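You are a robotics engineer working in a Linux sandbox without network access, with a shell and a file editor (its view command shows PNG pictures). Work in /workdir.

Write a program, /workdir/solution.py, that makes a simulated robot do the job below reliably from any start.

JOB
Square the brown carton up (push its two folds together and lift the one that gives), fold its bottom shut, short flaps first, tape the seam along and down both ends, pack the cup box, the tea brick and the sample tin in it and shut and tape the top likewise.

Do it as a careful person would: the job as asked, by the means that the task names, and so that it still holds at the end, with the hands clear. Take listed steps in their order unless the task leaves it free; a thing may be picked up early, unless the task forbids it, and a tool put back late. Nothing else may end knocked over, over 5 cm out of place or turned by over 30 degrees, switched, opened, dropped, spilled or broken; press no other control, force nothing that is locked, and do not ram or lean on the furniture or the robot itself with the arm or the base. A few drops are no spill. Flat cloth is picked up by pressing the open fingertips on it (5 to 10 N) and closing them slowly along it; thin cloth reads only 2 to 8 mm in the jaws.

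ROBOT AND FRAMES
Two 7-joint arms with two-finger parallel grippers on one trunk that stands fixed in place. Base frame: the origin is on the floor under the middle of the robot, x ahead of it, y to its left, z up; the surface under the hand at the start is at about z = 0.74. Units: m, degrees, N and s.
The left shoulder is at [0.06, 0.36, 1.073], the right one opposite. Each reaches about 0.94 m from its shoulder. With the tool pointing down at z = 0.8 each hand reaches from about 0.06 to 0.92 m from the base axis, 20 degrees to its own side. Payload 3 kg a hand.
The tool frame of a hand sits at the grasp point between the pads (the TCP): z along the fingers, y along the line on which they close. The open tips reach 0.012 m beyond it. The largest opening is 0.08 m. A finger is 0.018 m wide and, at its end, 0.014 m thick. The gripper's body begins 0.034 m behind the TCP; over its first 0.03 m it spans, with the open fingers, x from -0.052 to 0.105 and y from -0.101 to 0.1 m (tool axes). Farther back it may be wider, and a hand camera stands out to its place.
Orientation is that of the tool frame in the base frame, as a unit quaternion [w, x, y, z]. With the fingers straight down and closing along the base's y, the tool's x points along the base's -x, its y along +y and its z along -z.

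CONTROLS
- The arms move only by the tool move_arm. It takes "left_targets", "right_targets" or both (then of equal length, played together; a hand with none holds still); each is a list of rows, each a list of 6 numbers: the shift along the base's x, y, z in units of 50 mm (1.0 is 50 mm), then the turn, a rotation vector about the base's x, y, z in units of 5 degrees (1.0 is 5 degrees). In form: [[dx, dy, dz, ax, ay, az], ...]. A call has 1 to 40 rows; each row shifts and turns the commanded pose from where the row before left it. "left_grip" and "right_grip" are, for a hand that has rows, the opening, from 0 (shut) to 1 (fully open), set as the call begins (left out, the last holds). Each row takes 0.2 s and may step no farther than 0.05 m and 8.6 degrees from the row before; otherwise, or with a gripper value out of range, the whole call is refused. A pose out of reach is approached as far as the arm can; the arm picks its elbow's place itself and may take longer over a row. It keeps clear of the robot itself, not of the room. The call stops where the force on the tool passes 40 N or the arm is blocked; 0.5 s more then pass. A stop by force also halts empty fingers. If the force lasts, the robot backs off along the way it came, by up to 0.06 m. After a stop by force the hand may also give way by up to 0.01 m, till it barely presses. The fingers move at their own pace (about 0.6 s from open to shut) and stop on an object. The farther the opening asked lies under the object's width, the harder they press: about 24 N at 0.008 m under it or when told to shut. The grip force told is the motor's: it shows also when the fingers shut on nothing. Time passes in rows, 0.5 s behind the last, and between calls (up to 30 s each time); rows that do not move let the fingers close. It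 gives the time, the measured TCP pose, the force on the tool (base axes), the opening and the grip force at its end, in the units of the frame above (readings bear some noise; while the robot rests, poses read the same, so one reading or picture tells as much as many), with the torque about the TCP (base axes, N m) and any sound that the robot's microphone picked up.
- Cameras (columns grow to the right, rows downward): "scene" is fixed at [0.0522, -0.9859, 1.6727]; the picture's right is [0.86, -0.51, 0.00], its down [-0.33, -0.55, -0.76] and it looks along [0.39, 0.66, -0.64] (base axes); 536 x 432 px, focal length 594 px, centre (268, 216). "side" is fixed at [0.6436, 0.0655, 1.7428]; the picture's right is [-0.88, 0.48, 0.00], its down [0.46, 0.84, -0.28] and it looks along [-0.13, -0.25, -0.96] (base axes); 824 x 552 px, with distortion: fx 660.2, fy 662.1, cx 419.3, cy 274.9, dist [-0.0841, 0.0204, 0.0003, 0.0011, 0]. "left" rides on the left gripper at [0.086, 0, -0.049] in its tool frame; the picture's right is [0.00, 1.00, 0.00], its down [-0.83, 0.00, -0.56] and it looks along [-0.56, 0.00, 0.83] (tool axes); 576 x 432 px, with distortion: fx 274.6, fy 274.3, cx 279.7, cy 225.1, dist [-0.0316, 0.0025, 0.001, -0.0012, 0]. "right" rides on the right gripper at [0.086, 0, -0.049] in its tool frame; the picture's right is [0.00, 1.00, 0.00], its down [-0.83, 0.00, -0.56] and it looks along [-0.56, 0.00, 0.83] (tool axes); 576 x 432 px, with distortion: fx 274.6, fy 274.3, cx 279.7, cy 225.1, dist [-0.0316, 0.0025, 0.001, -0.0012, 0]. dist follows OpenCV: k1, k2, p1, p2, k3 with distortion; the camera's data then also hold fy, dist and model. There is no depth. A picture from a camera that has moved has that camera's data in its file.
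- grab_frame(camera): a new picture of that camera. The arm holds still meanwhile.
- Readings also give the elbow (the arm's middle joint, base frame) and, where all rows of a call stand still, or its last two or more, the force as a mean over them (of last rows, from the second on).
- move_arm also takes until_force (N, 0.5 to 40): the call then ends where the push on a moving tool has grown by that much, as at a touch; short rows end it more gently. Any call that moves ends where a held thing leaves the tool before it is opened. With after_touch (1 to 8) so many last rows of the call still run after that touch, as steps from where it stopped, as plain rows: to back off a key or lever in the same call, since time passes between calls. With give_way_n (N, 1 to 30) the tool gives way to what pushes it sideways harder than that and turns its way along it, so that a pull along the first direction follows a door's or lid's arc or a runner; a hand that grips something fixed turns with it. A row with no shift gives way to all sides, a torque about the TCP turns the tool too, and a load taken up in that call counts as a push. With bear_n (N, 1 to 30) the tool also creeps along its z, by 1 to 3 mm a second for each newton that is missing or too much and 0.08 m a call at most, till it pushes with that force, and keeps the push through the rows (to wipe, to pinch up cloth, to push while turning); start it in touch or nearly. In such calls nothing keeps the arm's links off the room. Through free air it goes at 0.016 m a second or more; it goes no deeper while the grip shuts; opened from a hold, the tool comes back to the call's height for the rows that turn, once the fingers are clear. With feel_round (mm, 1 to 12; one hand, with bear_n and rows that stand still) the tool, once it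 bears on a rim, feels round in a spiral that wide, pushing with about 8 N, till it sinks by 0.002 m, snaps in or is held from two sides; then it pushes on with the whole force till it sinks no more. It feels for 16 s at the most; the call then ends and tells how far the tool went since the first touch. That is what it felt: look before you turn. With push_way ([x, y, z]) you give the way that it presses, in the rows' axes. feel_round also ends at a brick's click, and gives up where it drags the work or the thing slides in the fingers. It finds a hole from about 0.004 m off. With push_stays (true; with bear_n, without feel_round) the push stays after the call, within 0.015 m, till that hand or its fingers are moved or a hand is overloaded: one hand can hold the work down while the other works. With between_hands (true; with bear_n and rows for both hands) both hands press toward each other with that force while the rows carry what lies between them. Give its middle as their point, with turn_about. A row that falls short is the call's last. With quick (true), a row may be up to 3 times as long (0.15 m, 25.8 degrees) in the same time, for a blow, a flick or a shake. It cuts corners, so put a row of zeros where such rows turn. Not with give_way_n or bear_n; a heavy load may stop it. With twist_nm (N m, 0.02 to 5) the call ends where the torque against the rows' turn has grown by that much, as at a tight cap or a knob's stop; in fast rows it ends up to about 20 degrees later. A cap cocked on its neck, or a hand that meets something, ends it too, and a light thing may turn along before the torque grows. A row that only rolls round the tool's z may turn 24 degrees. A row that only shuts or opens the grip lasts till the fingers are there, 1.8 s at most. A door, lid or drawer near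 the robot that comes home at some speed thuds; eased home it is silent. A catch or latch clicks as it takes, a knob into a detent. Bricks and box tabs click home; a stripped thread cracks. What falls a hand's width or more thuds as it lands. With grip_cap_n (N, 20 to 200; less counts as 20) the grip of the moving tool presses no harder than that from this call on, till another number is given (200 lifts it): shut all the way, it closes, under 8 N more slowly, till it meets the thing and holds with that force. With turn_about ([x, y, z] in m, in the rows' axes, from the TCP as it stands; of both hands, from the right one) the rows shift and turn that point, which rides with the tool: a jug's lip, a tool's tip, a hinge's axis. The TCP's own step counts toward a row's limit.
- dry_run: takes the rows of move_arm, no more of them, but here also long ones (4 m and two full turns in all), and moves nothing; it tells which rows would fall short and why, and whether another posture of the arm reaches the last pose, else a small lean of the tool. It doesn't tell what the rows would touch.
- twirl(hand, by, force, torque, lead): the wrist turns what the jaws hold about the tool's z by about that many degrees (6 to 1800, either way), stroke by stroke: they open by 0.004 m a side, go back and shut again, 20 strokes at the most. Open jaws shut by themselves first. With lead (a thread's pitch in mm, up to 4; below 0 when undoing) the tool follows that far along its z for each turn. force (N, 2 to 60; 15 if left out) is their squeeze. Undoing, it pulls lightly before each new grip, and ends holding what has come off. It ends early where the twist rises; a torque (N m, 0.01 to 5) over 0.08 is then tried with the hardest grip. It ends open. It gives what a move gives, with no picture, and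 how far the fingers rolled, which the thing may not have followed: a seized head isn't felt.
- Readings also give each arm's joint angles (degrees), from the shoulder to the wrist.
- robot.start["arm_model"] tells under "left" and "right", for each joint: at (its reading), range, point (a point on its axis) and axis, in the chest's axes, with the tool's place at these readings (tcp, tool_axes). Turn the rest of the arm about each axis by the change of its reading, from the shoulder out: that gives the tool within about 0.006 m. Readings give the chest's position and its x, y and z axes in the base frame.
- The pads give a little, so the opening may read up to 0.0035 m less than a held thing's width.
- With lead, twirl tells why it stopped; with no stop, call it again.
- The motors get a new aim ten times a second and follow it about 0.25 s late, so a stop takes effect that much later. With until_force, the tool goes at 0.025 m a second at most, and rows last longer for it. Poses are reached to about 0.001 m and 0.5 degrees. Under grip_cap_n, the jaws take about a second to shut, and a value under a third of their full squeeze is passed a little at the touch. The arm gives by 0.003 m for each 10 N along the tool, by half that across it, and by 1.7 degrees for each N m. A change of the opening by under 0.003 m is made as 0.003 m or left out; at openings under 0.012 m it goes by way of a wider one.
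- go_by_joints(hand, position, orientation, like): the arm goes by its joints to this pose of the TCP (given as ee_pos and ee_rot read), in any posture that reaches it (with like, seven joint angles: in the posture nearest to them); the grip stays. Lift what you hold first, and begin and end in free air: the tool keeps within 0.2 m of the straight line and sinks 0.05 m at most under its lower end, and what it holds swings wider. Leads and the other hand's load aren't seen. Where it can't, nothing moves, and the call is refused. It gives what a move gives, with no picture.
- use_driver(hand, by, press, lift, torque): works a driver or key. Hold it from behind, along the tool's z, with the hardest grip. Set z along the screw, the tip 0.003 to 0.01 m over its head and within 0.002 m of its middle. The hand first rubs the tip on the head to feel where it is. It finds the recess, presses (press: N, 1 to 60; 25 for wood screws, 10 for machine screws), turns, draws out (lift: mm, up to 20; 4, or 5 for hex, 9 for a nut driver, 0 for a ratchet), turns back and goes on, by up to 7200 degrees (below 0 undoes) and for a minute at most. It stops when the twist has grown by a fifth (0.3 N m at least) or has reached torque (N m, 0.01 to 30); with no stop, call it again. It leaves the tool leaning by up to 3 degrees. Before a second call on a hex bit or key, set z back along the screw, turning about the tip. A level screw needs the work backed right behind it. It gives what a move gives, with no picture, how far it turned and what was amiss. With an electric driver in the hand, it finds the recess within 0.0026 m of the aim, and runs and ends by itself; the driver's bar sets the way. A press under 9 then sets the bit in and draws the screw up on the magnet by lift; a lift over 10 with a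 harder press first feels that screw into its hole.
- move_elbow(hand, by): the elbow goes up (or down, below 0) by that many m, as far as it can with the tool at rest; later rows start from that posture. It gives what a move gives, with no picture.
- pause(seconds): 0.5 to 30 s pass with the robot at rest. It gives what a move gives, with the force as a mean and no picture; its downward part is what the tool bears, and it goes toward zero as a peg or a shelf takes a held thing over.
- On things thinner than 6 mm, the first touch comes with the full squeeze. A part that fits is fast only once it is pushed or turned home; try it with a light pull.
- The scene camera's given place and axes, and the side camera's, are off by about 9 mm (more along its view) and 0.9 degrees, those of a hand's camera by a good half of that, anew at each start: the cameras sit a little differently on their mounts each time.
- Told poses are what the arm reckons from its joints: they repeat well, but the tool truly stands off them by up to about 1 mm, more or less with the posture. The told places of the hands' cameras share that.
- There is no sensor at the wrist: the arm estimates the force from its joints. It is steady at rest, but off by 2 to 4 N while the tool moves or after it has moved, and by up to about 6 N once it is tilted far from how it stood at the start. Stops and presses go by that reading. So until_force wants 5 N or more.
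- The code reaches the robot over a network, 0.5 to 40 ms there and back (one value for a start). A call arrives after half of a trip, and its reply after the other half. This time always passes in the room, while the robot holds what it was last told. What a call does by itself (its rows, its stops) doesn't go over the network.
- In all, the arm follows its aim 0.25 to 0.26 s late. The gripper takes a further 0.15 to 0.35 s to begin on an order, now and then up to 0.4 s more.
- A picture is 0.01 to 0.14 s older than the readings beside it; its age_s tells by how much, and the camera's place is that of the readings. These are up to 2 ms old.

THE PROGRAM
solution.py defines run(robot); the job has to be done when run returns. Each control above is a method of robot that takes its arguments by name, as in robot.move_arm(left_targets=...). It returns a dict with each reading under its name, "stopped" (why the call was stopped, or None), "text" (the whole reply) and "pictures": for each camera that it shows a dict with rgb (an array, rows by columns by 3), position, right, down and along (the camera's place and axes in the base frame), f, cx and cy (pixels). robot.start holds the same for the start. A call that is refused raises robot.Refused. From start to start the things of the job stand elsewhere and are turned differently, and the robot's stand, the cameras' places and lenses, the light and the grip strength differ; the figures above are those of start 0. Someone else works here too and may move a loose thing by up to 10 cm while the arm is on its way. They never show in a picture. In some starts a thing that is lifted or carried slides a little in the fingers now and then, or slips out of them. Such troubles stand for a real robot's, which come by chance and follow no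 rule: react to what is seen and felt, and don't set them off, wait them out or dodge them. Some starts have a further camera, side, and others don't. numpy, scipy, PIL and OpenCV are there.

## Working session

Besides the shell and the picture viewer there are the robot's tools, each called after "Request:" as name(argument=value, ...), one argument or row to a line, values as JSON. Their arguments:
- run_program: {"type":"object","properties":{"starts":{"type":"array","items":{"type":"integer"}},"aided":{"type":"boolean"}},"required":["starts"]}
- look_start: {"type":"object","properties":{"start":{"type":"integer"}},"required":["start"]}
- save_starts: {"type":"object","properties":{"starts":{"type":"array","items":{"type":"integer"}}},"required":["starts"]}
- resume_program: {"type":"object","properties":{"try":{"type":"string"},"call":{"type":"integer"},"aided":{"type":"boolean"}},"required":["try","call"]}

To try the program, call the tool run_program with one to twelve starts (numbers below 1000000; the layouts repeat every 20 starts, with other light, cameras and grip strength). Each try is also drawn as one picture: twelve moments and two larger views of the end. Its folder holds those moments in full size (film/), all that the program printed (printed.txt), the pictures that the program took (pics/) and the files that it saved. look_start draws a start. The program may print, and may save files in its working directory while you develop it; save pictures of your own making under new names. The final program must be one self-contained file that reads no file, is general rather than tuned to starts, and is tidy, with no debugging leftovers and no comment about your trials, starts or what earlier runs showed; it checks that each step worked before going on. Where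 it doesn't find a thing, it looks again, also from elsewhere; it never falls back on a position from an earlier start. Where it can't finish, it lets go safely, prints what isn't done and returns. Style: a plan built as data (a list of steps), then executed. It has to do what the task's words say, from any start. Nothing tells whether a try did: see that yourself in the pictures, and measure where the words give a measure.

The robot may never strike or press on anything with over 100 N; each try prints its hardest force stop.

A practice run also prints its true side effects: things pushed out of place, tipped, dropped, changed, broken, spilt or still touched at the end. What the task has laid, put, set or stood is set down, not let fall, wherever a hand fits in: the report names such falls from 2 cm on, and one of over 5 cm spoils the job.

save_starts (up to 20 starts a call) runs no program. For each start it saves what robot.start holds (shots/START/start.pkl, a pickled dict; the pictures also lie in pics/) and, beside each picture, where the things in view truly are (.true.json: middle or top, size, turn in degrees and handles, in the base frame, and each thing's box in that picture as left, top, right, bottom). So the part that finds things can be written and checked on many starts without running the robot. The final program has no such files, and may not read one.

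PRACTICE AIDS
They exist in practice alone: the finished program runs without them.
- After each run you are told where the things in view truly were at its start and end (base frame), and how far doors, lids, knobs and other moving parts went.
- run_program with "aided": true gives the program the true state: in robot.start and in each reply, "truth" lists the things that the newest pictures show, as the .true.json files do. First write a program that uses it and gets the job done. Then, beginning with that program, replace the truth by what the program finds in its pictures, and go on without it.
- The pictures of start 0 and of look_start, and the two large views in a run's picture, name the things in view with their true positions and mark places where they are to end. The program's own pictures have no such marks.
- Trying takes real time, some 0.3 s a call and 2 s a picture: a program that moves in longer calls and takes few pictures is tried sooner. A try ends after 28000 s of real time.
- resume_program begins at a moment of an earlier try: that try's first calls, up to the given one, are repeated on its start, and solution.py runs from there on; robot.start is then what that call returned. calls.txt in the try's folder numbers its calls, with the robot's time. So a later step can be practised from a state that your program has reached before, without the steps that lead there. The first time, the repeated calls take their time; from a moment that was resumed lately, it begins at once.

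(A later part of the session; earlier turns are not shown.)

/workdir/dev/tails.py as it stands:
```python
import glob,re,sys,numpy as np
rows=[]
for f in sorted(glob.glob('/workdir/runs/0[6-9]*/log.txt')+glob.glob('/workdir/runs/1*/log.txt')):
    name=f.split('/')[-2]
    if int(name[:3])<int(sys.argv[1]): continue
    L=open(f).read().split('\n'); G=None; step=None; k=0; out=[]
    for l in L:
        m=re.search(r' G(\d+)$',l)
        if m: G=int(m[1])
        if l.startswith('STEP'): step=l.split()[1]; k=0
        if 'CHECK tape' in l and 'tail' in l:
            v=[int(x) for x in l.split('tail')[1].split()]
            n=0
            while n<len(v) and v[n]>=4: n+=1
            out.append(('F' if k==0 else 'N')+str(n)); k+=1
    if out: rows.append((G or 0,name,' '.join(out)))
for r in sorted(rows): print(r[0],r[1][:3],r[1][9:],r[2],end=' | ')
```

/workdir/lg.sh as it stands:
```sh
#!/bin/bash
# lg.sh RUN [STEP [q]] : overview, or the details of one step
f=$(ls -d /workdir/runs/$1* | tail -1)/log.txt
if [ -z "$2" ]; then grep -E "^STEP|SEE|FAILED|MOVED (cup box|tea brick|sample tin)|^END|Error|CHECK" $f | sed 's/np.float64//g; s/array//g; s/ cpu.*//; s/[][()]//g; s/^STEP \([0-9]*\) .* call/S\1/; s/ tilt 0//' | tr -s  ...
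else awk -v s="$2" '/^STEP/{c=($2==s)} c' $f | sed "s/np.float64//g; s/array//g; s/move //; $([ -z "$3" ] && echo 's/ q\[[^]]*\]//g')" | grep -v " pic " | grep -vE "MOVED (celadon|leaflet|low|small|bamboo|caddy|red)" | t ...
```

Request:
run_program(
  starts=[40,84,78,41,45,46,47,54],
  aided=true,
)

```text
start 40: the program ran to its end; ended at 1242 s after 635 calls; force stops 1, the hardest at 40 N; side effects: none; picture: runs/097_start40/film.png
truly, at the start (base frame, m): brown carton middle [0.513, -0.225, 0.742], turned -171.0 degrees; cup box middle [0.471, 0.122, 0.762], turned -135.0 degrees; brown carton inside top [0.504, -0.177, 0.813], turned -171.0 degrees; tea brick middle [0.636, 0.083, 0.753], turned 57.0 degrees; sample tin middle [0.515, -0.01, 0.762], turned -36.0 degrees; leaflet middle [0.804, 0.23, 0.873], turned -90.0 degrees; brown carton left top flap middle [0.557, -0.307, 0.748], turned to 0.0 degrees (shut 90.0, open 0.0); leaflet middle [0.804, -0.325, 0.873], turned -90.0 degrees; brown carton front top flap middle [0.528, -0.316, 0.742], turned to 0.0 degrees (shut 90.0, open 0.0); brown carton left wall middle [0.542, -0.221, 0.748], turned to 2.0 degrees (shut 90.0, open 0.0); celadon strainer middle [0.555, 0.295, 0.752], turned 90.0 degrees; small caddy middle [0.473, 0.265, 0.765], turned 90.0 degrees; bamboo scoop middle [0.623, 0.34, 0.747], turned -90.0 degrees; red tape gun middle [0.454, -0.548, 0.769], turned 5.0 degrees; brown carton back top flap middle [0.39, -0.338, 0.751], turned to 0.0 degrees (shut 90.0, open 0.0); brown carton left bottom flap middle [0.528, -0.134, 0.748], turned to 0.0 degrees (shut 90.0, open 0.0)
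truly, at the end (base frame, m): brown carton middle [0.525, -0.095, 0.797], turned -153.0 degrees; cup box middle [0.463, -0.042, 0.769], turned -153.0 degrees; brown carton inside top [0.492, -0.031, 0.748], turned -153.0 degrees; tea brick middle [0.497, -0.027, 0.801], turned -62.0 degrees; sample tin middle [0.544, -0.002, 0.769], turned 88.0 degrees; brown carton left top flap middle [0.549, -0.004, 0.849], turned to 89.9 degrees (shut 90.0, open 0.0); brown carton right top flap middle [0.43, -0.061, 0.849], turned to 89.9 degrees (shut 90.0, open 0.0); brown carton back top flap middle [0.471, -0.001, 0.853], turned to 90.2 degrees (shut 90.0, open 0.0); brown carton front top flap middle [0.509, -0.063, 0.853], turned to 90.2 degrees (shut 90.0, open 0.0); brown carton left wall middle [0.581, 0.014, 0.797], turned to 87.4 degrees (shut 90.0, open 0.0); brown carton right wall middle [0.399, -0.078, 0.797], turned to 87.4 degrees (shut 90.0, open 0.0); brown carton back wall middle [0.455, 0.03, 0.797], turned to 92.6 degrees (shut 90.0, open 0.0); small caddy middle [0.473, 0.265, 0.765], turned 90.0 degrees; celadon strainer middle [0.555, 0.295, 0.752], turned 90.0 degrees; brown carton left bottom flap middle [0.549, -0.004, 0.745], turned to 89.7 degrees (shut 90.0, open 0.0); leaflet middle [0.804, 0.23, 0.873], turned -90.0 degrees
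truly, parts that move: brown carton left top flap turns from 90 (shut) to 0 (open) degrees: 0 at the start, -3.8 to 143.6 on the way, 89.9 at the end; brown carton front top flap turns from 90 (shut) to 0 (open) degrees: 0 at the start, -98 to 90.3 on the way, 90.2 at the end; brown carton left wall turns from 90 (shut) to 0 (open) degrees: 2 at the start, 2 to 135 on the way, 87.4 at the end; brown carton back top flap turns from 90 (shut) to 0 (open) degrees: 0 at the start, -99.3 to 90.3 on the way, 90.2 at the end; brown carton left bottom flap turns from 90 (shut) to 0 (open) degrees: 0 at the start, 0 to 149.3 on the way, 89.7 at the end; brown carton back wall turns from 90 (shut) to 0 (open) degrees: 178 at the start, 45 to 178 on the way, 92.6 at the end; brown carton back bottom flap turns from 90 (shut) to 0 (open) degrees: 0 at the start, -0.3 to 90.3 on the way, 90 at the end; brown carton right bottom flap turns from 90 (shut) to 0 (open) degrees: -0 at the start, -0 to 149.4 on the way, 89.7 at the end
make room for the carton: the sample tin slipped out of the fingers
tape the bottom: the tape gun slipped out of the fingers
open its top wide: stopped in row 7 (left hand): the force on the tool passed its limit at 40 N (the readings are from after the stop); the commanded pose is now the measured one
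pack the tea brick: the tea brick slipped out of the fingers
pack the sample tin: the left hand fell short of its aim
tape the top: the tape gun slipped out of the fingers
All steps are done.

start 84: the program ran to its end; ended at 947 s after 457 calls; force stops 0; side effects: none; picture: runs/097_start84/film.png
truly, at the start (base frame, m): brown carton middle [0.436, -0.173, 0.742], turned -62.0 degrees; cup box middle [0.354, 0.088, 0.762], turned -161.0 degrees; brown carton inside top [0.392, -0.196, 0.813], turned -62.0 degrees; tea brick middle [0.478, 0.023, 0.753], turned 61.0 degrees; sample tin middle [0.589, 0.126, 0.762], turned 29.0 degrees; brown carton back wall middle [0.501, -0.296, 0.751], turned to 178.0 degrees (shut 90.0, open 0.0); brown carton back bottom flap middle [0.421, -0.339, 0.751], turned to 0.0 degrees (shut 90.0, open 0.0); brown carton back top flap middle [0.582, -0.253, 0.751], turned to 0.0 degrees (shut 90.0, open 0.0); brown carton right bottom flap middle [0.438, -0.364, 0.744], turned to -0.0 degrees (shut 90.0, open 0.0); brown carton left wall middle [0.421, -0.146, 0.748], turned to 2.0 degrees (shut 90.0, open 0.0); brown carton front bottom flap middle [0.355, -0.216, 0.742], turned to 0.0 degrees (shut 90.0, open 0.0); brown carton left bottom flap middle [0.344, -0.187, 0.748], turned to 0.0 degrees (shut 90.0, open 0.0); brown carton front top flap middle [0.516, -0.13, 0.742], turned to 0.0 degrees (shut 90.0, open 0.0); brown carton left top flap middle [0.499, -0.105, 0.748], turned to 0.0 degrees (shut 90.0, open 0.0); small caddy middle [0.523, 0.265, 0.765], turned 90.0 degrees; celadon strainer middle [0.605, 0.295, 0.752], turned 90.0 degrees
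truly, at the end (base frame, m): brown carton middle [0.454, 0.029, 0.797], turned 27.0 degrees; cup box middle [0.46, -0.045, 0.769], turned -152.0 degrees; brown carton inside top [0.486, -0.034, 0.748], turned 27.0 degrees; tea brick middle [0.497, -0.029, 0.801], turned -62.0 degrees; sample tin middle [0.543, -0.004, 0.769], turned 160.0 degrees; brown carton right top flap middle [0.548, -0.004, 0.849], turned to 90.0 degrees (shut 90.0, open 0.0); brown carton left top flap middle [0.429, -0.063, 0.849], turned to 90.0 degrees (shut 90.0, open 0.0); brown carton back top flap middle [0.507, -0.065, 0.853], turned to 90.3 degrees (shut 90.0, open 0.0); brown carton front top flap middle [0.47, -0.002, 0.853], turned to 90.3 degrees (shut 90.0, open 0.0); brown carton right wall middle [0.579, 0.013, 0.797], turned to 88.1 degrees (shut 90.0, open 0.0); brown carton left wall middle [0.398, -0.08, 0.797], turned to 88.1 degrees (shut 90.0, open 0.0); brown carton back wall middle [0.523, -0.096, 0.797], turned to 91.9 degrees (shut 90.0, open 0.0); small caddy middle [0.523, 0.265, 0.765], turned 90.0 degrees; celadon strainer middle [0.605, 0.295, 0.752], turned 90.0 degrees; brown carton left bottom flap middle [0.429, -0.063, 0.745], turned to 89.7 degrees (shut 90.0, open 0.0); brown carton back bottom flap middle [0.507, -0.065, 0.742], turned to 90.0 degrees (shut 90.0, open 0.0)
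truly, parts that move: brown carton back wall turns from 90 (shut) to 0 (open) degrees: 178 at the start, 45 to 178 on the way, 91.9 at the end; brown carton back bottom flap turns from 90 (shut) to 0 (open) degrees: 0 at the start, -1.3 to 90.4 on the way, 90 at the end; brown carton back top flap turns from 90 (shut) to 0 (open) degrees: 0 at the start, -97.4 to 90.3 on the way, 90.3 at the end; brown carton right bottom flap turns from 90 (shut) to 0 (open) degrees: -0 at the start, -0 to 151.3 on the way, 89.7 at the end; brown carton left wall turns from 90 (shut) to 0 (open) degrees: 2 at the start, 2 to 135 on the way, 88.1 at the end; brown carton front bottom flap turns from 90 (shut) to 0 (open) degrees: 0 at the start, -0.2 to 90.4 on the way, 90 at the end; brown carton left bottom flap turns from 90 (shut) to 0 (open) degrees: 0 at the start, 0 to 149.7 on the way, 89.7 at the end; brown carton front top flap turns from 90 (shut) to 0 (open) degrees: 0 at the start, -98.4 to 90.4 on the way, 90.3 at the end
fold the short bottom flaps: the right hand fell short of its aim
tape the top: the tape gun has shifted in the fingers
All steps are done.

start 78: the program ran to its end; ended at 796 s after 402 calls; force stops 0; side effects: cup box was let fall 3 cm into its place; sample tin was let fall 4 cm into its place; picture: runs/097_start78/film.png
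truly, at the start (base frame, m): brown carton middle [0.468, -0.164, 0.742], turned -106.0 degrees; cup box middle [0.339, 0.02, 0.762], turned -39.0 degrees; brown carton inside top [0.42, -0.151, 0.813], turned -106.0 degrees; tea brick middle [0.48, 0.138, 0.753], turned 42.0 degrees; sample tin middle [0.621, 0.141, 0.762], turned 28.0 degrees; small caddy middle [0.473, 0.265, 0.765], turned 90.0 degrees; celadon strainer middle [0.555, 0.295, 0.752], turned 90.0 degrees; caddy stopper middle [0.473, 0.34, 0.751], turned 90.0 degrees; celadon cup middle [0.395, 0.32, 0.755], turned 90.0 degrees; clay lid rest middle [0.32, 0.275, 0.753], turned 90.0 degrees; brown carton back wall middle [0.43, -0.299, 0.751], turned to 178.0 degrees (shut 90.0, open 0.0); brown carton back top flap middle [0.518, -0.324, 0.751], turned to 0.0 degrees (shut 90.0, open 0.0); brown carton right wall middle [0.422, -0.328, 0.744], turned to 2.0 degrees (shut 90.0, open 0.0); celadon pitcher middle [0.555, 0.39, 0.766], turned -90.0 degrees; brown carton right top flap middle [0.506, -0.352, 0.744], turned to -0.0 degrees (shut 90.0, open 0.0); bamboo scoop middle [0.623, 0.34, 0.747], turned -90.0 degrees
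truly, at the end (base frame, m): brown carton middle [0.476, -0.095, 0.797], turned -153.0 degrees; cup box middle [0.469, -0.02, 0.769], turned 27.0 degrees; brown carton inside top [0.443, -0.031, 0.748], turned -153.0 degrees; brown carton left top flap middle [0.5, -0.003, 0.849], turned to 90.0 degrees (shut 90.0, open 0.0); brown carton right top flap middle [0.381, -0.061, 0.849], turned to 90.0 degrees (shut 90.0, open 0.0); brown carton back top flap middle [0.422, -0.001, 0.853], turned to 90.3 degrees (shut 90.0, open 0.0); brown carton front top flap middle [0.459, -0.063, 0.853], turned to 90.3 degrees (shut 90.0, open 0.0); brown carton left wall middle [0.531, 0.014, 0.797], turned to 87.7 degrees (shut 90.0, open 0.0); brown carton right wall middle [0.35, -0.079, 0.797], turned to 87.7 degrees (shut 90.0, open 0.0); brown carton back wall middle [0.405, 0.03, 0.797], turned to 92.3 degrees (shut 90.0, open 0.0); small caddy middle [0.473, 0.265, 0.765], turned 90.0 degrees; celadon strainer middle [0.555, 0.295, 0.752], turned 90.0 degrees; brown carton left bottom flap middle [0.5, -0.003, 0.745], turned to 89.7 degrees (shut 90.0, open 0.0); brown carton right bottom flap middle [0.381, -0.061, 0.745], turned to 89.7 degrees (shut 90.0, open 0.0); brown carton back bottom flap middle [0.422, -0.001, 0.742], turned to 90.0 degrees (shut 90.0, open 0.0); brown carton front bottom flap middle [0.459, -0.063, 0.742], turned to 90.0 degrees (shut 90.0, open 0.0)
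truly, parts that move: brown carton back wall turns from 90 (shut) to 0 (open) degrees: 178 at the start, 45 to 178 on the way, 92.3 at the end; brown carton back top flap turns from 90 (shut) to 0 (open) degrees: 0 at the start, -96.9 to 90.3 on the way, 90.3 at the end; brown carton right wall turns from 90 (shut) to 0 (open) degrees: 2 at the start, 2 to 135 on the way, 87.7 at the end; brown carton right top flap turns from 90 (shut) to 0 (open) degrees: -0 at the start, -4.2 to 143.5 on the way, 90 at the end; brown carton back bottom flap turns from 90 (shut) to 0 (open) degrees: 0 at the start, -0.3 to 90.3 on the way, 90 at the end; brown carton right bottom flap turns from 90 (shut) to 0 (open) degrees: -0 at the start, -0 to 149.8 on the way, 89.7 at the end; brown carton front bottom flap turns from 90 (shut) to 0 (open) degrees: 0 at the start, -0.2 to 90.4 on the way, 90 at the end; brown carton left bottom flap turns from 90 (shut) to 0 (open) degrees: 0 at the start, 0 to 149.4 on the way, 89.7 at the end
tape the bottom: the tape gun slipped out of the fingers
tape the bottom: the tape gun slipped out of the fingers
All steps are done.

start 41: the program ran to its end; ended at 652 s after 362 calls; force stops 4, the hardest at 47 N; side effects: tea brick was dropped, not set down; cup box was let fall 3 cm into its place; sample tin was let fall 4 cm into its place; picture: runs/097_start41/film.png
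truly, at the start (base frame, m): brown carton middle [0.546, -0.034, 0.742], turned -115.0 degrees; cup box middle [0.459, 0.288, 0.762], turned 7.0 degrees; brown carton inside top [0.501, -0.013, 0.813], turned -115.0 degrees; tea brick middle [0.612, 0.247, 0.753], turned 105.0 degrees; sample tin middle [0.501, 0.175, 0.762], turned 63.0 degrees; small caddy middle [0.573, 0.415, 0.765], turned 90.0 degrees; celadon cup middle [0.495, 0.47, 0.755], turned 90.0 degrees; caddy stopper middle [0.573, 0.49, 0.751], turned 90.0 degrees; celadon strainer middle [0.655, 0.445, 0.752], turned 90.0 degrees; brown carton back wall middle [0.488, -0.161, 0.751], turned to 178.0 degrees (shut 90.0, open 0.0); brown carton back bottom flap middle [0.405, -0.123, 0.751], turned to 0.0 degrees (shut 90.0, open 0.0); clay lid rest middle [0.42, 0.425, 0.753], turned 90.0 degrees; brown carton front bottom flap middle [0.463, 0.004, 0.742], turned to 0.0 degrees (shut 90.0, open 0.0); brown carton left bottom flap middle [0.479, 0.03, 0.748], turned to 0.0 degrees (shut 90.0, open 0.0); brown carton left wall middle [0.559, -0.007, 0.748], turned to 2.0 degrees (shut 90.0, open 0.0); celadon cup middle [0.495, 0.55, 0.755], turned 90.0 degrees
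truly, at the end (base frame, m): brown carton middle [0.496, -0.111, 0.797], turned 177.0 degrees; cup box middle [0.532, -0.044, 0.769], turned 175.0 degrees; brown carton inside top [0.5, -0.039, 0.748], turned 177.0 degrees; tea brick middle [0.54, -0.036, 0.804], turned 128.0 degrees; sample tin middle [0.436, -0.039, 0.769], turned -72.0 degrees; brown carton back top flap middle [0.503, 0.037, 0.888], turned to -7.8 degrees (shut 90.0, open 0.0); brown carton front top flap middle [0.495, -0.117, 0.888], turned to -9.9 degrees (shut 90.0, open 0.0); brown carton left top flap middle [0.569, -0.044, 0.865], turned to 64.3 degrees (shut 90.0, open 0.0); brown carton right top flap middle [0.431, -0.035, 0.861], turned to 71.2 degrees (shut 90.0, open 0.0); brown carton back wall middle [0.503, 0.033, 0.797], turned to 90.6 degrees (shut 90.0, open 0.0)
truly, parts that move: brown carton back wall turns from 90 (shut) to 0 (open) degrees: 178 at the start, 45 to 178 on the way, 90.6 at the end; brown carton back bottom flap turns from 90 (shut) to 0 (open) degrees: 0 at the start, -0.1 to 90.4 on the way, 90 at the end; brown carton front bottom flap turns from 90 (shut) to 0 (open) degrees: 0 at the start, -0.2 to 90.4 on the way, 90 at the end; brown carton left bottom flap turns from 90 (shut) to 0 (open) degrees: 0 at the start, 0 to 149.9 on the way, 89.7 at the end; brown carton left wall turns from 90 (shut) to 0 (open) degrees: 2 at the start, 2 to 135 on the way, 89.4 at the end; brown carton right bottom flap turns from 90 (shut) to 0 (open) degrees: -0 at the start, -0 to 149.7 on the way, 89.7 at the end; brown carton right wall turns from 90 (shut) to 0 (open) degrees: 2 at the start, 2 to 135 on the way, 89.4 at the end; brown carton right top flap turns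 from 90 (shut) to 0 (open) degrees: -0 at the start, -4.2 to 131.9 on the way, 71.2 at the end
pack the cup box: the cup box slipped out of the fingers
pack the tea brick: the tea brick slipped out of the fingers
pack the sample tin: the sample tin slipped out of the fingers
fold the short top flaps: stopped in row 9 (right hand): the force on the tool passed its limit at 47 N (the readings are from after the stop); the commanded pose is now the measured one
fold the long top flaps: stopped in row 18 (right hand): the force on the tool passed its limit at 40 N (the readings are from after the stop); the commanded pose is now the measured one
fold the long top flaps: stopped in row 18 (right hand): the force on the tool passed its limit at 40 N (the readings are from after the stop); the commanded pose is now the measured one
fold the long top flaps: stopped in row 18 (right hand): the force on the tool passed its limit at 40 N (the readings are from after the stop); the commanded pose is now the measured one
Not done: fold the long top flaps; set it for taping the top; tape the top; have the tape gun at its place

start 45: the program ran to its end; ended at 922 s after 498 calls; force stops 0; side effects: sample tin was let fall 4 cm into its place; picture: runs/097_start45/film.png
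truly, at the start (base frame, m): brown carton middle [0.433, 0.02, 0.742], turned -72.0 degrees; cup box middle [0.403, 0.327, 0.762], turned -169.0 degrees; brown carton inside top [0.386, 0.005, 0.813], turned -72.0 degrees; tea brick middle [0.498, 0.201, 0.753], turned -138.0 degrees; sample tin middle [0.643, 0.142, 0.762], turned -63.0 degrees; small caddy middle [0.473, 0.415, 0.765], turned 90.0 degrees; celadon strainer middle [0.555, 0.445, 0.752], turned 90.0 degrees; caddy stopper middle [0.473, 0.49, 0.751], turned 90.0 degrees; celadon pitcher middle [0.555, 0.54, 0.766], turned -90.0 degrees; brown carton back wall middle [0.476, -0.113, 0.751], turned to 178.0 degrees (shut 90.0, open 0.0); brown carton back bottom flap middle [0.389, -0.141, 0.751], turned to 0.0 degrees (shut 90.0, open 0.0); brown carton left wall middle [0.424, 0.049, 0.748], turned to 2.0 degrees (shut 90.0, open 0.0); brown carton left bottom flap middle [0.341, 0.022, 0.748], turned to 0.0 degrees (shut 90.0, open 0.0); brown carton front bottom flap middle [0.346, -0.008, 0.742], turned to 0.0 degrees (shut 90.0, open 0.0); bamboo scoop middle [0.623, 0.49, 0.747], turned -90.0 degrees; celadon cup middle [0.395, 0.47, 0.755], turned 90.0 degrees
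truly, at the end (base frame, m): brown carton middle [0.516, -0.079, 0.797], turned -153.0 degrees; cup box middle [0.507, -0.001, 0.769], turned 30.0 degrees; brown carton inside top [0.484, -0.016, 0.748], turned -153.0 degrees; tea brick middle [0.474, -0.021, 0.801], turned 119.0 degrees; sample tin middle [0.428, -0.046, 0.769], turned -111.0 degrees; brown carton left top flap middle [0.541, 0.012, 0.849], turned to 90.0 degrees (shut 90.0, open 0.0); brown carton right top flap middle [0.422, -0.046, 0.849], turned to 90.0 degrees (shut 90.0, open 0.0); brown carton back top flap middle [0.462, 0.014, 0.853], turned to 90.3 degrees (shut 90.0, open 0.0); brown carton front top flap middle [0.5, -0.048, 0.853], turned to 90.3 degrees (shut 90.0, open 0.0); brown carton left wall middle [0.572, 0.03, 0.797], turned to 87.6 degrees (shut 90.0, open 0.0); brown carton right wall middle [0.391, -0.063, 0.797], turned to 87.6 degrees (shut 90.0, open 0.0); brown carton back wall middle [0.446, 0.046, 0.797], turned to 92.4 degrees (shut 90.0, open 0.0); red tape gun middle [0.477, -0.306, 0.769], turned -6.0 degrees; brown carton left bottom flap middle [0.541, 0.012, 0.745], turned to 89.7 degrees (shut 90.0, open 0.0); brown carton back bottom flap middle [0.462, 0.014, 0.742], turned to 90.0 degrees (shut 90.0, open 0.0); brown carton front bottom flap middle [0.5, -0.048, 0.742], turned to 90.0 degrees (shut 90.0, open 0.0)
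truly, parts that move: brown carton back wall turns from 90 (shut) to 0 (open) degrees: 178 at the start, 45 to 178 on the way, 92.4 at the end; brown carton back bottom flap turns from 90 (shut) to 0 (open) degrees: 0 at the start, -0.5 to 90.4 on the way, 90 at the end; brown carton left wall turns from 90 (shut) to 0 (open) degrees: 2 at the start, 2 to 135 on the way, 87.6 at the end; brown carton left bottom flap turns from 90 (shut) to 0 (open) degrees: 0 at the start, 0 to 149.5 on the way, 89.7 at the end; brown carton front bottom flap turns from 90 (shut) to 0 (open) degrees: 0 at the start, 0 to 90.4 on the way, 90 at the end; brown carton right bottom flap turns from 90 (shut) to 0 (open) degrees: -0 at the start, -0 to 149.8 on the way, 89.7 at the end; brown carton right wall turns from 90 (shut) to 0 (open) degrees: 2 at the start, 2 to 135 on the way, 87.6 at the end; brown carton left top flap turns from 90 (shut) to 0 (open) degrees: 0 at the start, -1 to 144 on the way, 90 at the end
pack the cup box: the cup box slipped out of the fingers
pack the cup box: the cup box lies too close to the box
pack the tea brick: the tea brick slipped out of the fingers
pack the tea brick: the tea brick lies too close to the box
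pack the sample tin: the sample tin slipped out of the fingers
All steps are done.

start 46: the program ran to its end; ended at 746 s after 411 calls; force stops 3, the hardest at 52 N; side effects: cup box was let fall 4 cm into its place; picture: runs/097_start46/film.png
truly, at the start (base frame, m): brown carton middle [0.387, -0.196, 0.742], turned -69.0 degrees; cup box middle [0.391, 0.145, 0.762], turned -85.0 degrees; brown carton inside top [0.341, -0.214, 0.813], turned -69.0 degrees; tea brick middle [0.484, 0.025, 0.753], turned 131.0 degrees; sample tin middle [0.585, 0.166, 0.762], turned -101.0 degrees; brown carton back top flap middle [0.523, -0.293, 0.751], turned to 0.0 degrees (shut 90.0, open 0.0); brown carton back wall middle [0.437, -0.327, 0.751], turned to 178.0 degrees (shut 90.0, open 0.0); brown carton right wall middle [0.448, -0.355, 0.744], turned to 2.0 degrees (shut 90.0, open 0.0); leaflet middle [0.75, -0.264, 0.873], turned -95.0 degrees; red tape gun middle [0.457, -0.536, 0.769], turned 1.0 degrees; brown carton back bottom flap middle [0.352, -0.36, 0.751], turned to 0.0 degrees (shut 90.0, open 0.0); brown carton right bottom flap middle [0.367, -0.386, 0.744], turned to -0.0 degrees (shut 90.0, open 0.0); brown carton front top flap middle [0.472, -0.163, 0.742], turned to 0.0 degrees (shut 90.0, open 0.0); brown carton left top flap middle [0.457, -0.136, 0.748], turned to 0.0 degrees (shut 90.0, open 0.0); small caddy middle [0.473, 0.265, 0.765], turned 90.0 degrees; brown carton left wall middle [0.376, -0.168, 0.748], turned to 2.0 degrees (shut 90.0, open 0.0)
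truly, at the end (base frame, m): brown carton middle [0.459, -0.147, 0.797], turned 174.0 degrees; cup box middle [0.497, -0.08, 0.769], turned 176.0 degrees; brown carton inside top [0.466, -0.076, 0.748], turned 174.0 degrees; tea brick middle [0.457, -0.075, 0.801], turned 84.0 degrees; sample tin middle [0.402, -0.116, 0.775], turned -7.0 degrees; brown carton back top flap middle [0.47, 0.002, 0.888], turned to -9.2 degrees (shut 90.0, open 0.0); brown carton front top flap middle [0.459, -0.143, 0.889], turned to 5.9 degrees (shut 90.0, open 0.0); brown carton left top flap middle [0.53, -0.083, 0.851], turned to 87.0 degrees (shut 90.0, open 0.0); brown carton right top flap middle [0.398, -0.067, 0.855], turned to 80.9 degrees (shut 90.0, open 0.0); brown carton back wall middle [0.469, -0.004, 0.797], turned to 92.1 degrees (shut 90.0, open 0.0); brown carton left wall middle [0.565, -0.086, 0.797], turned to 87.9 degrees (shut 90.0, open 0.0)
truly, parts that move: brown carton back top flap turns from 90 (shut) to 0 (open) degrees: 0 at the start, -97.8 to 6.8 on the way, -9.2 at the end; brown carton back wall turns from 90 (shut) to 0 (open) degrees: 178 at the start, 45 to 178 on the way, 92.1 at the end; brown carton right wall turns from 90 (shut) to 0 (open) degrees: 2 at the start, 2 to 135 on the way, 87.9 at the end; brown carton back bottom flap turns from 90 (shut) to 0 (open) degrees: 0 at the start, -0.3 to 90.3 on the way, 90 at the end; brown carton right bottom flap turns from 90 (shut) to 0 (open) degrees: -0 at the start, -0 to 149.4 on the way, 89.7 at the end; brown carton front top flap turns from 90 (shut) to 0 (open) degrees: 0 at the start, -98 to 35.2 on the way, 5.9 at the end; brown carton left top flap turns from 90 (shut) to 0 (open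) degrees: 0 at the start, -1.5 to 144.1 on the way, 87 at the end; brown carton left wall turns from 90 (shut) to 0 (open) degrees: 2 at the start, 2 to 135 on the way, 87.9 at the end
pack the cup box: the cup box slipped out of the fingers
pack the tea brick: the tea brick slipped out of the fingers
pack the tea brick: the tea brick lies too close to the box
pack the sample tin: the sample tin slipped out of the fingers
fold the long top flaps: stopped in row 4 (left hand): the force on the tool passed its limit at 50 N (the readings are from after the stop); the commanded pose is now the measured one
fold the long top flaps: stopped in row 3 (left hand): the force on the tool passed its limit at 50 N (the readings are from after the stop); the commanded pose is now the measured one
fold the long top flaps: stopped in row 4 (left hand): the force on the tool passed its limit at 52 N (the readings are from after the stop); the commanded pose is now the measured one
Not done: fold the long top flaps; set it for taping the top; tape the top; have the tape gun at its place

start 47: the program ran to its end; ended at 957 s after 535 calls; force stops 0; side effects: boxed cups was dropped, not set down; cup box was let fall 17 cm into its place; tea brick was let fall 3 cm into its place; sample tin was let fall 4 cm into its place; picture: runs/097_start47/film.png
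truly, at the start (base frame, m): brown carton middle [0.553, -0.133, 0.742], turned -88.0 degrees; cup box middle [0.451, 0.045, 0.762], turned 121.0 degrees; brown carton inside top [0.504, -0.135, 0.813], turned -88.0 degrees; tea brick middle [0.56, 0.068, 0.753], turned -93.0 degrees; sample tin middle [0.645, 0.033, 0.762], turned -83.0 degrees; brown carton back wall middle [0.558, -0.273, 0.751], turned to 178.0 degrees (shut 90.0, open 0.0); brown carton back top flap middle [0.65, -0.27, 0.751], turned to 0.0 degrees (shut 90.0, open 0.0); brown carton back bottom flap middle [0.467, -0.276, 0.751], turned to 0.0 degrees (shut 90.0, open 0.0); red tape gun middle [0.553, -0.468, 0.769], turned 6.0 degrees; brown carton left wall middle [0.552, -0.103, 0.748], turned to 2.0 degrees (shut 90.0, open 0.0); brown carton front top flap middle [0.645, -0.13, 0.742], turned to 0.0 degrees (shut 90.0, open 0.0); brown carton front bottom flap middle [0.462, -0.136, 0.742], turned to 0.0 degrees (shut 90.0, open 0.0); brown carton left top flap middle [0.64, -0.1, 0.748], turned to 0.0 degrees (shut 90.0, open 0.0); small caddy middle [0.573, 0.265, 0.765], turned 90.0 degrees; brown carton left bottom flap middle [0.465, -0.106, 0.748], turned to 0.0 degrees (shut 90.0, open 0.0); celadon cup middle [0.495, 0.32, 0.755], turned 90.0 degrees
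truly, at the end (base frame, m): brown carton middle [0.524, -0.097, 0.797], turned -153.0 degrees; cup box middle [0.53, -0.016, 0.769], turned 110.0 degrees; brown carton inside top [0.492, -0.033, 0.748], turned -153.0 degrees; tea brick middle [0.478, -0.043, 0.769], turned -59.0 degrees; sample tin middle [0.442, -0.062, 0.769], turned -143.0 degrees; brown carton left top flap middle [0.549, -0.006, 0.849], turned to 90.0 degrees (shut 90.0, open 0.0); brown carton right top flap middle [0.43, -0.063, 0.849], turned to 90.0 degrees (shut 90.0, open 0.0); brown carton back top flap middle [0.47, -0.003, 0.853], turned to 90.3 degrees (shut 90.0, open 0.0); brown carton front top flap middle [0.508, -0.065, 0.853], turned to 90.3 degrees (shut 90.0, open 0.0); brown carton left wall middle [0.58, 0.012, 0.797], turned to 87.6 degrees (shut 90.0, open 0.0); brown carton right wall middle [0.398, -0.08, 0.797], turned to 87.6 degrees (shut 90.0, open 0.0); brown carton back wall middle [0.454, 0.029, 0.797], turned to 92.4 degrees (shut 90.0, open 0.0); small caddy middle [0.573, 0.265, 0.765], turned 90.0 degrees; brown carton left bottom flap middle [0.549, -0.006, 0.745], turned to 89.7 degrees (shut 90.0, open 0.0); celadon strainer middle [0.655, 0.295, 0.752], turned 90.0 degrees; brown carton back bottom flap middle [0.47, -0.003, 0.742], turned to 90.0 degrees (shut 90.0, open 0.0)
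truly, parts that move: brown carton back wall turns from 90 (shut) to 0 (open) degrees: 178 at the start, 45 to 178 on the way, 92.4 at the end; brown carton back top flap turns from 90 (shut) to 0 (open) degrees: 0 at the start, -99 to 90.3 on the way, 90.3 at the end; brown carton back bottom flap turns from 90 (shut) to 0 (open) degrees: 0 at the start, -0.3 to 90.3 on the way, 90 at the end; brown carton left wall turns from 90 (shut) to 0 (open) degrees: 2 at the start, 2 to 135 on the way, 87.6 at the end; brown carton front top flap turns from 90 (shut) to 0 (open) degrees: 0 at the start, -98.2 to 90.3 on the way, 90.3 at the end; brown carton front bottom flap turns from 90 (shut) to 0 (open) degrees: 0 at the start, 0 to 90.3 on the way, 90 at the end; brown carton left top flap turns from 90 (shut) to 0 (open) degrees: 0 at the start, -1.6 to 143.8 on the way, 90 at the end; brown carton left bottom flap turns from 90 (shut) to 0 (open) degrees: 0 at the start, 0 to 149.8 on the way, 89.7 at the end
make room for the carton: the sample tin slipped out of the fingers
pack the cup box: the cup box slipped out of the fingers
pack the tea brick: the tea brick slipped out of the fingers
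pack the tea brick: the tea brick lies too close to the box
pack the sample tin: the sample tin slipped out of the fingers
pack the sample tin: the sample tin lies too close to the box
tape the top: the tape gun slipped out of the fingers
All steps are done.

start 54: the program ran to its end; ended at 879 s after 485 calls; force stops 0; side effects: cup box was let fall 3 cm into its place; sample tin was let fall 4 cm into its place; picture: runs/097_start54/film.png
truly, at the start (base frame, m): brown carton middle [0.601, -0.07, 0.742], turned -146.0 degrees; cup box middle [0.435, 0.171, 0.762], turned -105.0 degrees; brown carton inside top [0.573, -0.029, 0.813], turned -146.0 degrees; tea brick middle [0.55, 0.176, 0.753], turned -93.0 degrees; sample tin middle [0.643, 0.28, 0.762], turned 3.0 degrees; clay lid rest middle [0.42, 0.375, 0.753], turned 90.0 degrees; small caddy middle [0.573, 0.365, 0.765], turned 90.0 degrees; celadon cup middle [0.495, 0.42, 0.755], turned 90.0 degrees; celadon cup middle [0.42, 0.46, 0.755], turned 90.0 degrees; caddy stopper middle [0.573, 0.44, 0.751], turned 90.0 degrees; brown carton back top flap middle [0.536, -0.224, 0.751], turned to 0.0 degrees (shut 90.0, open 0.0); brown carton back wall middle [0.485, -0.148, 0.751], turned to 178.0 degrees (shut 90.0, open 0.0); brown carton right top flap middle [0.508, -0.237, 0.744], turned to -0.0 degrees (shut 90.0, open 0.0); brown carton right wall middle [0.46, -0.165, 0.744], turned to 2.0 degrees (shut 90.0, open 0.0); celadon strainer middle [0.655, 0.395, 0.752], turned 90.0 degrees; celadon cup middle [0.495, 0.5, 0.755], turned 90.0 degrees
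truly, at the end (base frame, m): brown carton middle [0.524, -0.096, 0.797], turned -153.0 degrees; cup box middle [0.515, -0.021, 0.769], turned -151.0 degrees; brown carton inside top [0.492, -0.032, 0.748], turned -153.0 degrees; tea brick middle [0.483, -0.038, 0.801], turned 118.0 degrees; sample tin middle [0.437, -0.065, 0.769], turned -118.0 degrees; brown carton right top flap middle [0.43, -0.062, 0.849], turned to 90.0 degrees (shut 90.0, open 0.0); brown carton left top flap middle [0.549, -0.004, 0.849], turned to 90.0 degrees (shut 90.0, open 0.0); brown carton back top flap middle [0.471, -0.002, 0.853], turned to 90.3 degrees (shut 90.0, open 0.0); brown carton front top flap middle [0.508, -0.064, 0.853], turned to 90.3 degrees (shut 90.0, open 0.0); brown carton right wall middle [0.399, -0.08, 0.797], turned to 87.9 degrees (shut 90.0, open 0.0); brown carton left wall middle [0.58, 0.013, 0.797], turned to 87.9 degrees (shut 90.0, open 0.0); brown carton back wall middle [0.454, 0.03, 0.797], turned to 92.1 degrees (shut 90.0, open 0.0); brown carton left bottom flap middle [0.549, -0.004, 0.745], turned to 89.7 degrees (shut 90.0, open 0.0); brown carton front bottom flap middle [0.508, -0.064, 0.742], turned to 90.0 degrees (shut 90.0, open 0.0); brown carton back bottom flap middle [0.471, -0.002, 0.742], turned to 90.0 degrees (shut 90.0, open 0.0); small caddy middle [0.573, 0.365, 0.765], turned 90.0 degrees
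truly, parts that move: brown carton back top flap turns from 90 (shut) to 0 (open) degrees: 0 at the start, -97.9 to 90.3 on the way, 90.3 at the end; brown carton back wall turns from 90 (shut) to 0 (open) degrees: 178 at the start, 45 to 178 on the way, 92.1 at the end; brown carton right top flap turns from 90 (shut) to 0 (open) degrees: -0 at the start, -5.9 to 143.6 on the way, 90 at the end; brown carton right wall turns from 90 (shut) to 0 (open) degrees: 2 at the start, 2 to 135 on the way, 87.9 at the end; brown carton right bottom flap turns from 90 (shut) to 0 (open) degrees: -0 at the start, -0 to 149.7 on the way, 89.7 at the end; brown carton back bottom flap turns from 90 (shut) to 0 (open) degrees: 0 at the start, -0.2 to 90.4 on the way, 90 at the end; brown carton front top flap turns from 90 (shut) to 0 (open) degrees: 0 at the start, -97.9 to 90.3 on the way, 90.3 at the end; brown carton left bottom flap turns from 90 (shut) to 0 (open) degrees: 0 at the start, 0 to 149.6 on the way, 89.7 at the end
pack the cup box: the cup box slipped out of the fingers
pack the tea brick: the tea brick slipped out of the fingers
pack the tea brick: the tea brick lies too close to the box
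pack the tea brick: the tea brick had toppled
pack the sample tin: the sample tin slipped out of the fingers
All steps are done.
```

```bash
cd /workdir; python3 dev/tails.py 97; echo; for s in 41 46; do ./lg.sh 097_start$s | grep -E "^S(1[5-9]|20) " | sed 's/SEE carton[^|]*|//g' | cut -c1-420; done; ./lg.sh 097_start40 | grep -E "^S(9|14|17|22) " | sed 's/SEE carton[^|]*|//g' | cut -c1-250; ./lg.sh 097_start84 5 q | head -12;  ./lg.sh 097_start40 17 q | head -14
```

```text
20 097 40 F0 N0 F1 N10 F10 N10 F3 N12 F12 N12 | 20 097 84 F10 N10 F0 N12 F12 N1 F12 N12 | 21 097 78 F0 N0 F0 N0 F11 N10 F12 N12 | 29 097 41 F11 N10 | 30 097 46 F10 N10 | 32 097 45 F10 N10 F12 N12 | 32 097 54 F11 N10 F12 N12 | 43 097 47 F11 N10 F0 N0 F12 N12 | 
S15 199 t=400 | MOVED cup box 0.459 0.288 0.762 0.454 0.326 0.762 6.0 0 | MOVED cup box 0.454 0.326 0.762 0.453 0.336 0.762 6.0 0 | MOVED cup box 0.453 0.336 0.762 0.448 0.367 0.762 6.0 0 | SEE cup box q0.88 err -1.6 0.7 0.0 | CHECK drop cup box 0.51 -0.016 0.206 0.225 | MOVED cup box 0.475 0.203 0.943 0.48 0.18 0.762 82.0 0 | FAILED the cup box slipped out of the fingers |  CHECK blue 0.0 | CHECK goods False {'cup b
S15 223 t=432 | SEE search cup box 0.478 0.179 yaw 82 q0.96 0.1, 0.054, 0.044 true 0.48, 0.18, 0.762, 82.0, 0 call 235 | SEE cup box q0.95 err -1.1 -0.3 -0.2 | MOVED cup box 0.533 -0.059 0.801 0.533 -0.061 0.769 178.0 0 |  CHECK blue 49.9 | CHECK goods True {'cup box': 34, -6, 29, 178.0, 0, 'tea brick': 113, 302, 13, 105.0, 0, 'sample tin': 49, 380
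S16 252 t=473 | SEE tea brick q0.94 err -0.7 -0. 0.2 | CHECK drop tea brick 0.65 0.039 0.106 0.225 | MOVED tea brick 0.552 0.087 0.952 0.54 -0.052 0.804 131.0 0 | FAILED the tea brick slipped out of the fingers |  CHECK lit cream 73.8 | CHECK goods True {'cup box': 34, -6, 29, 179.0, 0, 'tea brick': 41, 3, 64, 131.0, 0, 'sample tin': 49, 380, 2
S17 271 t=500 | SEE sample tin q0.93 err -1. -0.2 -59.0 | CHECK drop sample tin 0.31 0.018 0.261 0.225 | MOVED sample tin 0.53 0.251 0.943 0.538 0.234 0.762 23.0 0 | FAILED the sample tin slipped out of the fingers |  CHECK green 0.0 | CHECK goods False {'cup box': 34, -6, 29, 179.0, 0, 'tea brick': 41, 3, 64, 131.0, 0, 'sample tin': 39, 289,  | FAILED check
S17 290 t=527 | SEE search sample tin 0.538 0.232 yaw 23 q0.96 0.055, 0.055, 0.044 true 0.538, 0.234, 0.762, 23.0, 0 call 302 | SEE sample tin q0.94 err -0.8 -0.3 1.9 | MOVED sample tin 0.435 -0.055 0.807 0.436 -0.055 0.769 -69.0 0 |  CHECK green 11.4 | CHECK goods True {'cup box': 34, -5, 29, 178.0, 0, 'tea brick': 41, 3, 64, 131.0, 0, 'sample tin': -61, 1, 29
S18 319 t=571
S19 319 t=571 | MOVED tea brick 0.532 -0.053 0.804 0.538 -0.051 0.804 129.0 0 | FAILED stopped in row 9 right hand: the force on the tool passed its limit at 47 N the readings are from afte |  CHECK blue 0.0 | CHECK blue 0.0 | CHECK green 0.0 | CHECK green 0.0
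S20 330 t=592 | FAILED stopped in row 18 right hand: the force on the tool passed its limit at 40 N the readings are from aft |  FAILED check
S20 339 t=609 | FAILED stopped in row 18 right hand: the force on the tool passed its limit at 40 N the readings are from aft |  FAILED check
S20 348 t=626 | FAILED stopped in row 18 right hand: the force on the tool passed its limit at 40 N the readings are from aft |  FAILED check |END call 362 652.2 bbf=90 btf=-7 fbf=90 ftf=-9 lbf=89 ltf=64 rbf=89 rtf=71 rw=89
S15 225 t=444 | SEE cup box q0.78 err 0.8 -2. 0.2 | CHECK drop cup box 0.57 -0.022 0.126 0.225 | MOVED cup box 0.429 0.087 0.943 0.434 0.179 0.762 65.0 180 | FAILED the cup box slipped out of the fingers |  CHECK blue 0.0 | CHECK goods False {'cup box': -32, 256, 22, 65.0, 180, 'tea brick': 183, 301, 13, 180.0, 0, 'sample tin': 98, | FAILED check
S15 244 t=470 | SEE search cup box 0.434 0.177 yaw 65 q0.86 0.1, 0.054, 0.044 true 0.434, 0.179, 0.762, 65.0, 180 call 256 | SEE cup box q0.72 err 0.1 -2.1 -0.2 tilt 180 | MOVED cup box 0.497 -0.079 0.801 0.498 -0.08 0.769 179.0 180 |  CHECK blue 55.9 | CHECK goods True {'cup box': 33, -3, 29, 179.0, 180, 'tea brick': 184, 301, 13, 180.0, 0, 'sample tin': 99, 2
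S16 273 t=512 | SEE tea brick q0.54 err 1.6 -0.7 0.3 | CHECK drop tea brick 0.36 0.119 0.193 0.225 | MOVED tea brick 0.604 0.152 0.952 0.588 0.126 0.753 166.0 0 | FAILED the tea brick slipped out of the fingers |  CHECK lit cream 0.7 | CHECK goods False {'cup box': 32, -2, 29, 179.0, 180, 'tea brick': 122, 204, 13, 166.0, 0, 'sample tin': 98,  | FAILED check
S16 292 t=541 | SEE search tea brick 0.591 0.123 yaw 166 q0.93 0.09, 0.052, 0.026 true 0.588, 0.126, 0.753, 166.0, 0 call 304 | FAILED the tea brick lies too close to the box |  CHECK lit cream 1.0 | CHECK goods False {'cup box': 32, -3, 29, 179.0, 180, 'tea brick': 122, 203, 13, 166.0, 0, 'sample tin': 98,  | FAILED check
S16 311 t=561 | CHECK slide 0. -0.04 0.  | MOVED cup box 0.498 -0.08 0.769 0.503 -0.088 0.769 177.0 180 |  SEE tea brick q0.78 err 0.6 -0.4 0.2 | MOVED tea brick 0.467 -0.121 0.81 0.462 -0.121 0.802 87.0 4 |  CHECK lit cream 60.0 | CHECK goods True {'cup box': 34, -3, 29, 179.0, 176, 'tea brick': -5, 1, 62, 87.0, 4, 'sample tin': 97, 321, 
S17 337 t=609 | CHECK slide 0. 0. 0. | MOVED cup box 0.501 -0.125 0.769 0.501 -0.132 0.769 176.0 176 |  SEE sample tin q0.78 err 0.4 -0.8 -59.2 | CHECK drop sample tin 0.66 0.004 0.097 0.225 | MOVED sample tin 0.485 0.049 0.943 0.39 -0.123 0.779 2.0 85 | MOVED sample tin 0.39 -0.123 0.779 0.396 -0.124 0.774 -11.0 89 | FAILED the sample tin slipped out of the fingers |  CHECK green 21.0 | CHECK goods True {'cup box': 
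S18 365 t=652
S19 365 t=652 |  CHECK blue 0.0 | CHECK blue 0.0 | CHECK green 0.0 | CHECK green 0.0
S20 375 t=682 | MOVED cup box 0.495 -0.088 0.769 0.495 -0.1 0.771 176.0 175 | MOVED tea brick 0.455 -0.083 0.801 0.455 -0.096 0.803 85.0 5 | MOVED sample tin 0.392 -0.122 0.774 0.401 -0.135 0.775 -9.0 90 | FAILED stopped in row 4 left hand: the force on the tool passed its limit at 50 N the readings are from after | MOVED cup box 0.496 -0.1 0.769 0.497 -0.092 0.769 177.0 176 | MOVED tea brick 0.456 -0.096 0.801 0.457
S20 385 t=700 | MOVED cup box 0.496 -0.085 0.769 0.496 -0.098 0.769 176.0 176 | MOVED tea brick 0.457 -0.08 0.801 0.456 -0.093 0.801 84.0 4 | MOVED sample tin 0.4 -0.12 0.775 0.4 -0.134 0.775 -8.0 89 | FAILED stopped in row 3 left hand: the force on the tool passed its limit at 50 N the readings are from after | MOVED cup box 0.495 -0.095 0.769 0.496 -0.083 0.769 176.0 176 | MOVED tea brick 0.455 -0.09 0.801 0.456 -0
S20 395 t=718 | MOVED cup box 0.496 -0.083 0.769 0.495 -0.095 0.769 176.0 176 | MOVED tea brick 0.456 -0.078 0.801 0.456 -0.09 0.801 84.0 4 | MOVED sample tin 0.399 -0.119 0.775 0.399 -0.132 0.775 -7.0 89 | FAILED stopped in row 4 left hand: the force on the tool passed its limit at 52 N the readings are from after | MOVED cup box 0.496 -0.089 0.769 0.497 -0.08 0.769 176.0 176 | MOVED tea brick 0.456 -0.084 0.801 0.4
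S9 178 t=313 | SEE tape gun q0.88 err 1.2 0.3 0.2 | FAILED the tape gun slipped out of the fingers |  CHECK tape top -7 tail 0 0 0 0 0 0 0 0 0 0 0 0 | CHECK tape top -7 tail 0 0 0 0 0 0 0 0 0 0 0 -1 | FAILED check
S9 197 t=345 |  SEE tape gun q0.88 err 2.1 0.2 0.4 | CHECK handle 22.2 |  CHECK tape top 69 tail 8 0 0 0 0 0 0 1 0 0 0 1 | CHECK tape top 64 tail 43 35 32 31 29 28 26 23 18 5 0 0 | FAILED check
S9 257 t=472 |   SEE tape gun q0.90 err 0.9 -1.5 -0.2 | CHECK handle 22.0 |  CHECK tape top 68 tail 26 19 19 18 17 17 17 15 13 6 0 0 | CHECK tape top 65 tail 45 34 31 29 26 26 25 23 18 6 0 0
S14 352 t=670 | FAILED stopped in row 7 left hand: the force on the tool passed its limit at 40 N the readings are from after |  FAILED check
S14 362 t=686 | SEE carton 0.501 -0.125 -0.6 q0.91 -3. -58. -60. 1. -0. err -0.7, -1.6, -0.0 btf=-57 ftf=-56 rw=87
S17 431 t=812 | SEE search sample tin 0.546 0.215 yaw 59 q0.96 0.055, 0.055, 0.044 true 0.547, 0.218, 0.762, -35.0, 0 call 44 | SEE sample tin q0.94 err -2. -2.2 78.5 | FAILED the left hand fell short of its aim |  CHECK green 0.0 | CHECK goods False
S17 463 t=859 | SEE sample tin q0.94 err -2. -1.7 70.4 | MOVED sample tin 0.437 -0.124 0.806 0.438 -0.125 0.769 -121.0 0 |  CHECK green 10.6 | CHECK goods True {'cup box': 31, -2, 29, -2.0, 4, 'tea brick': -5, 1, 62, 89.0, 4, 'sample tin': -61, 1, 29
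S22 509 t=966 | SEE tape gun q0.89 err 1.2 -0.4 0.2 | CHECK handle 21.8 | FAILED the tape gun slipped out of the fingers |  CHECK tape top 68 tail 32 27 11 0 0 0 0 4 22 30 30 29 | CHECK tape top 65 tail 38 32 31 29 29 28 27 26 25 25 25 24 | FAILED ch
S22 553 t=1073 |  MOVED cup box 0.517 -0.021 0.769 0.525 -0.088 0.769 45.0 4 | MOVED tea brick 0.483 -0.037 0.801 0.498 -0.113 0.801 135.0 4 | MOVED sample tin 0.436 -0.063 0.769 0.461 -0.152 0.769 -74.0 0 | MOVED cup box 0.524 -0.089 0.769 0.484 -0.
STEP 5 fold the short bottom flaps call 123 t=198
 .124 202s l[0.501 0.072 0.973] F[-1 1 2] g32 q[ 45 3 -23 138 81 51 -130] r[ 0.501 -0.192 0.974] F[ 3 0 -2] g32 q[ 37 -2 -32 143 69 60 -134] 
 .125 205s l[0.501 0.021 0.941] F[-1 0 11] g32 q[ 53 10 -24 133 86 46 -129] r[ 0.502 -0.14 0.939] F[2 4 5] g32 q[ 41 4 -27 141 76 52 -134] lbf=76 rbf=80 
 .126 207s l[0.502 0.033 0.922] F[-1 1 16] g32 q[ 58 11 -24 133 63 34 -108] r[ 0.501 -0.151 0.921] F[0 1 8] g32 q[ 45 3 -25 142 58 39 -118] lbf=148 rbf=149 
 FAILED the right hand fell short of its aim
 .127 213s l[0.501 0.033 0.922] F[-4 3 17] g40 q[ 58 11 -25 133 62 35 -108] 
 .128 214s l[0.501 0.033 1.034] F[-1 1 0] g44 q[ 58 -3 -26 132 37 40 -84] lbf=88 
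 .129 220s r[ 0.502 -0.152 0.921] F[ 2 2 13] g36 q[ 45 3 -25 142 58 38 -118] rbf=151 
 .130 222s r[ 0.501 -0.153 1.034] F[ 0 -1 -3] g44 q[ 45 -12 -26 140 32 45 -93] rbf=91 
 .131 224s l[0.527 0.134 1.173] F[0 2 0] g80 q[ 51 -6 -25 109 0 80 -63] r[ 0.528 -0.253 1.173] F[ 3 -2 0] g80 q[ 36 -13 -22 116 -2 80 -75] 
 .132 225s go_b l[0.527 0.134 1.172] F[0 2 1] g80 q[ 33 -6 -8 109 2 80 -65] 
 .133 226s go_b r[ 0.528 -0.253 1.173] F[-1 0 -1] g80 q[ 12 -12 0 116 2 80 -78] 
STEP 17 pack the sample tin call 431 t=812
 .432 816s l[0.455 0.364 1.136] F[0 0 0] g80 q[ 12 -22 -13 130 0 84 0] r[ 0.455 -0.365 1.134] F[-1 0 0] g80 q[ -4 -21 1 130 5 84 -5] 
 .435 818s l[0.451 0.178 1.095] F[0 0 0] g80 q[ 21 -21 -1 137 14 65 13] r[ 0.451 -0.177 1.094] F[-1 0 0] g80 q[ 6 -21 13 137 20 67 9] 
 .438 821s l[0.557 0.346 1.099] F[ 0 1 -2] g80 q[ 20 -14 -17 131 -8 56 -82] r[ 0.557 -0.345 1.098] F[0 1 1] g80 q[ 6 -13 -4 131 -4 56 -85] 
 .441 823s l[0.639 0.26 1.103] F[-1 0 0] g80 q[ 26 2 -13 113 -14 59 -116] r[ 0.639 -0.259 1.102] F[0 0 0] g80 q[ 12 2 1 113 -14 59 -116] 
 locate green 0.5455 0.2154 59.0 q0.96 []
 SEE search sample tin 0.546 0.215 yaw 59 q0.96 (0.055, 0.055, 0.044) true ([0.547, 0.218, 0.762], -35.0, 0) call 443
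 .444 827s l[0.546 0.215 1. ] F[-2 1 0] g80 q[ 26 -3 -13 135 19 46 -90] 
 .445 828s l[0.546 0.215 0.83 ] F[-1 0 0] g80 q[ 27 19 -10 136 41 27 -110] 
 locate green 0.5450 0.2158 43.5 q0.94 []
 SEE sample tin q0.94 err [-2. -2.2] 78.5 tilt 0
 .447 830s l[0.545 0.216 0.83 ] F[0 0 1] g73 q[ 27 19 -10 136 41 27 -110] 
 .448 832s l[0.545 0.215 0.785] F[0 0 0] g73 q[ 24 26 -6 133 47 23 -116] 
 .449 834s l[0.545 0.215 0.785] F[0 0 0] g54 q[ 24 26 -6 133 47 23 -116] 
```

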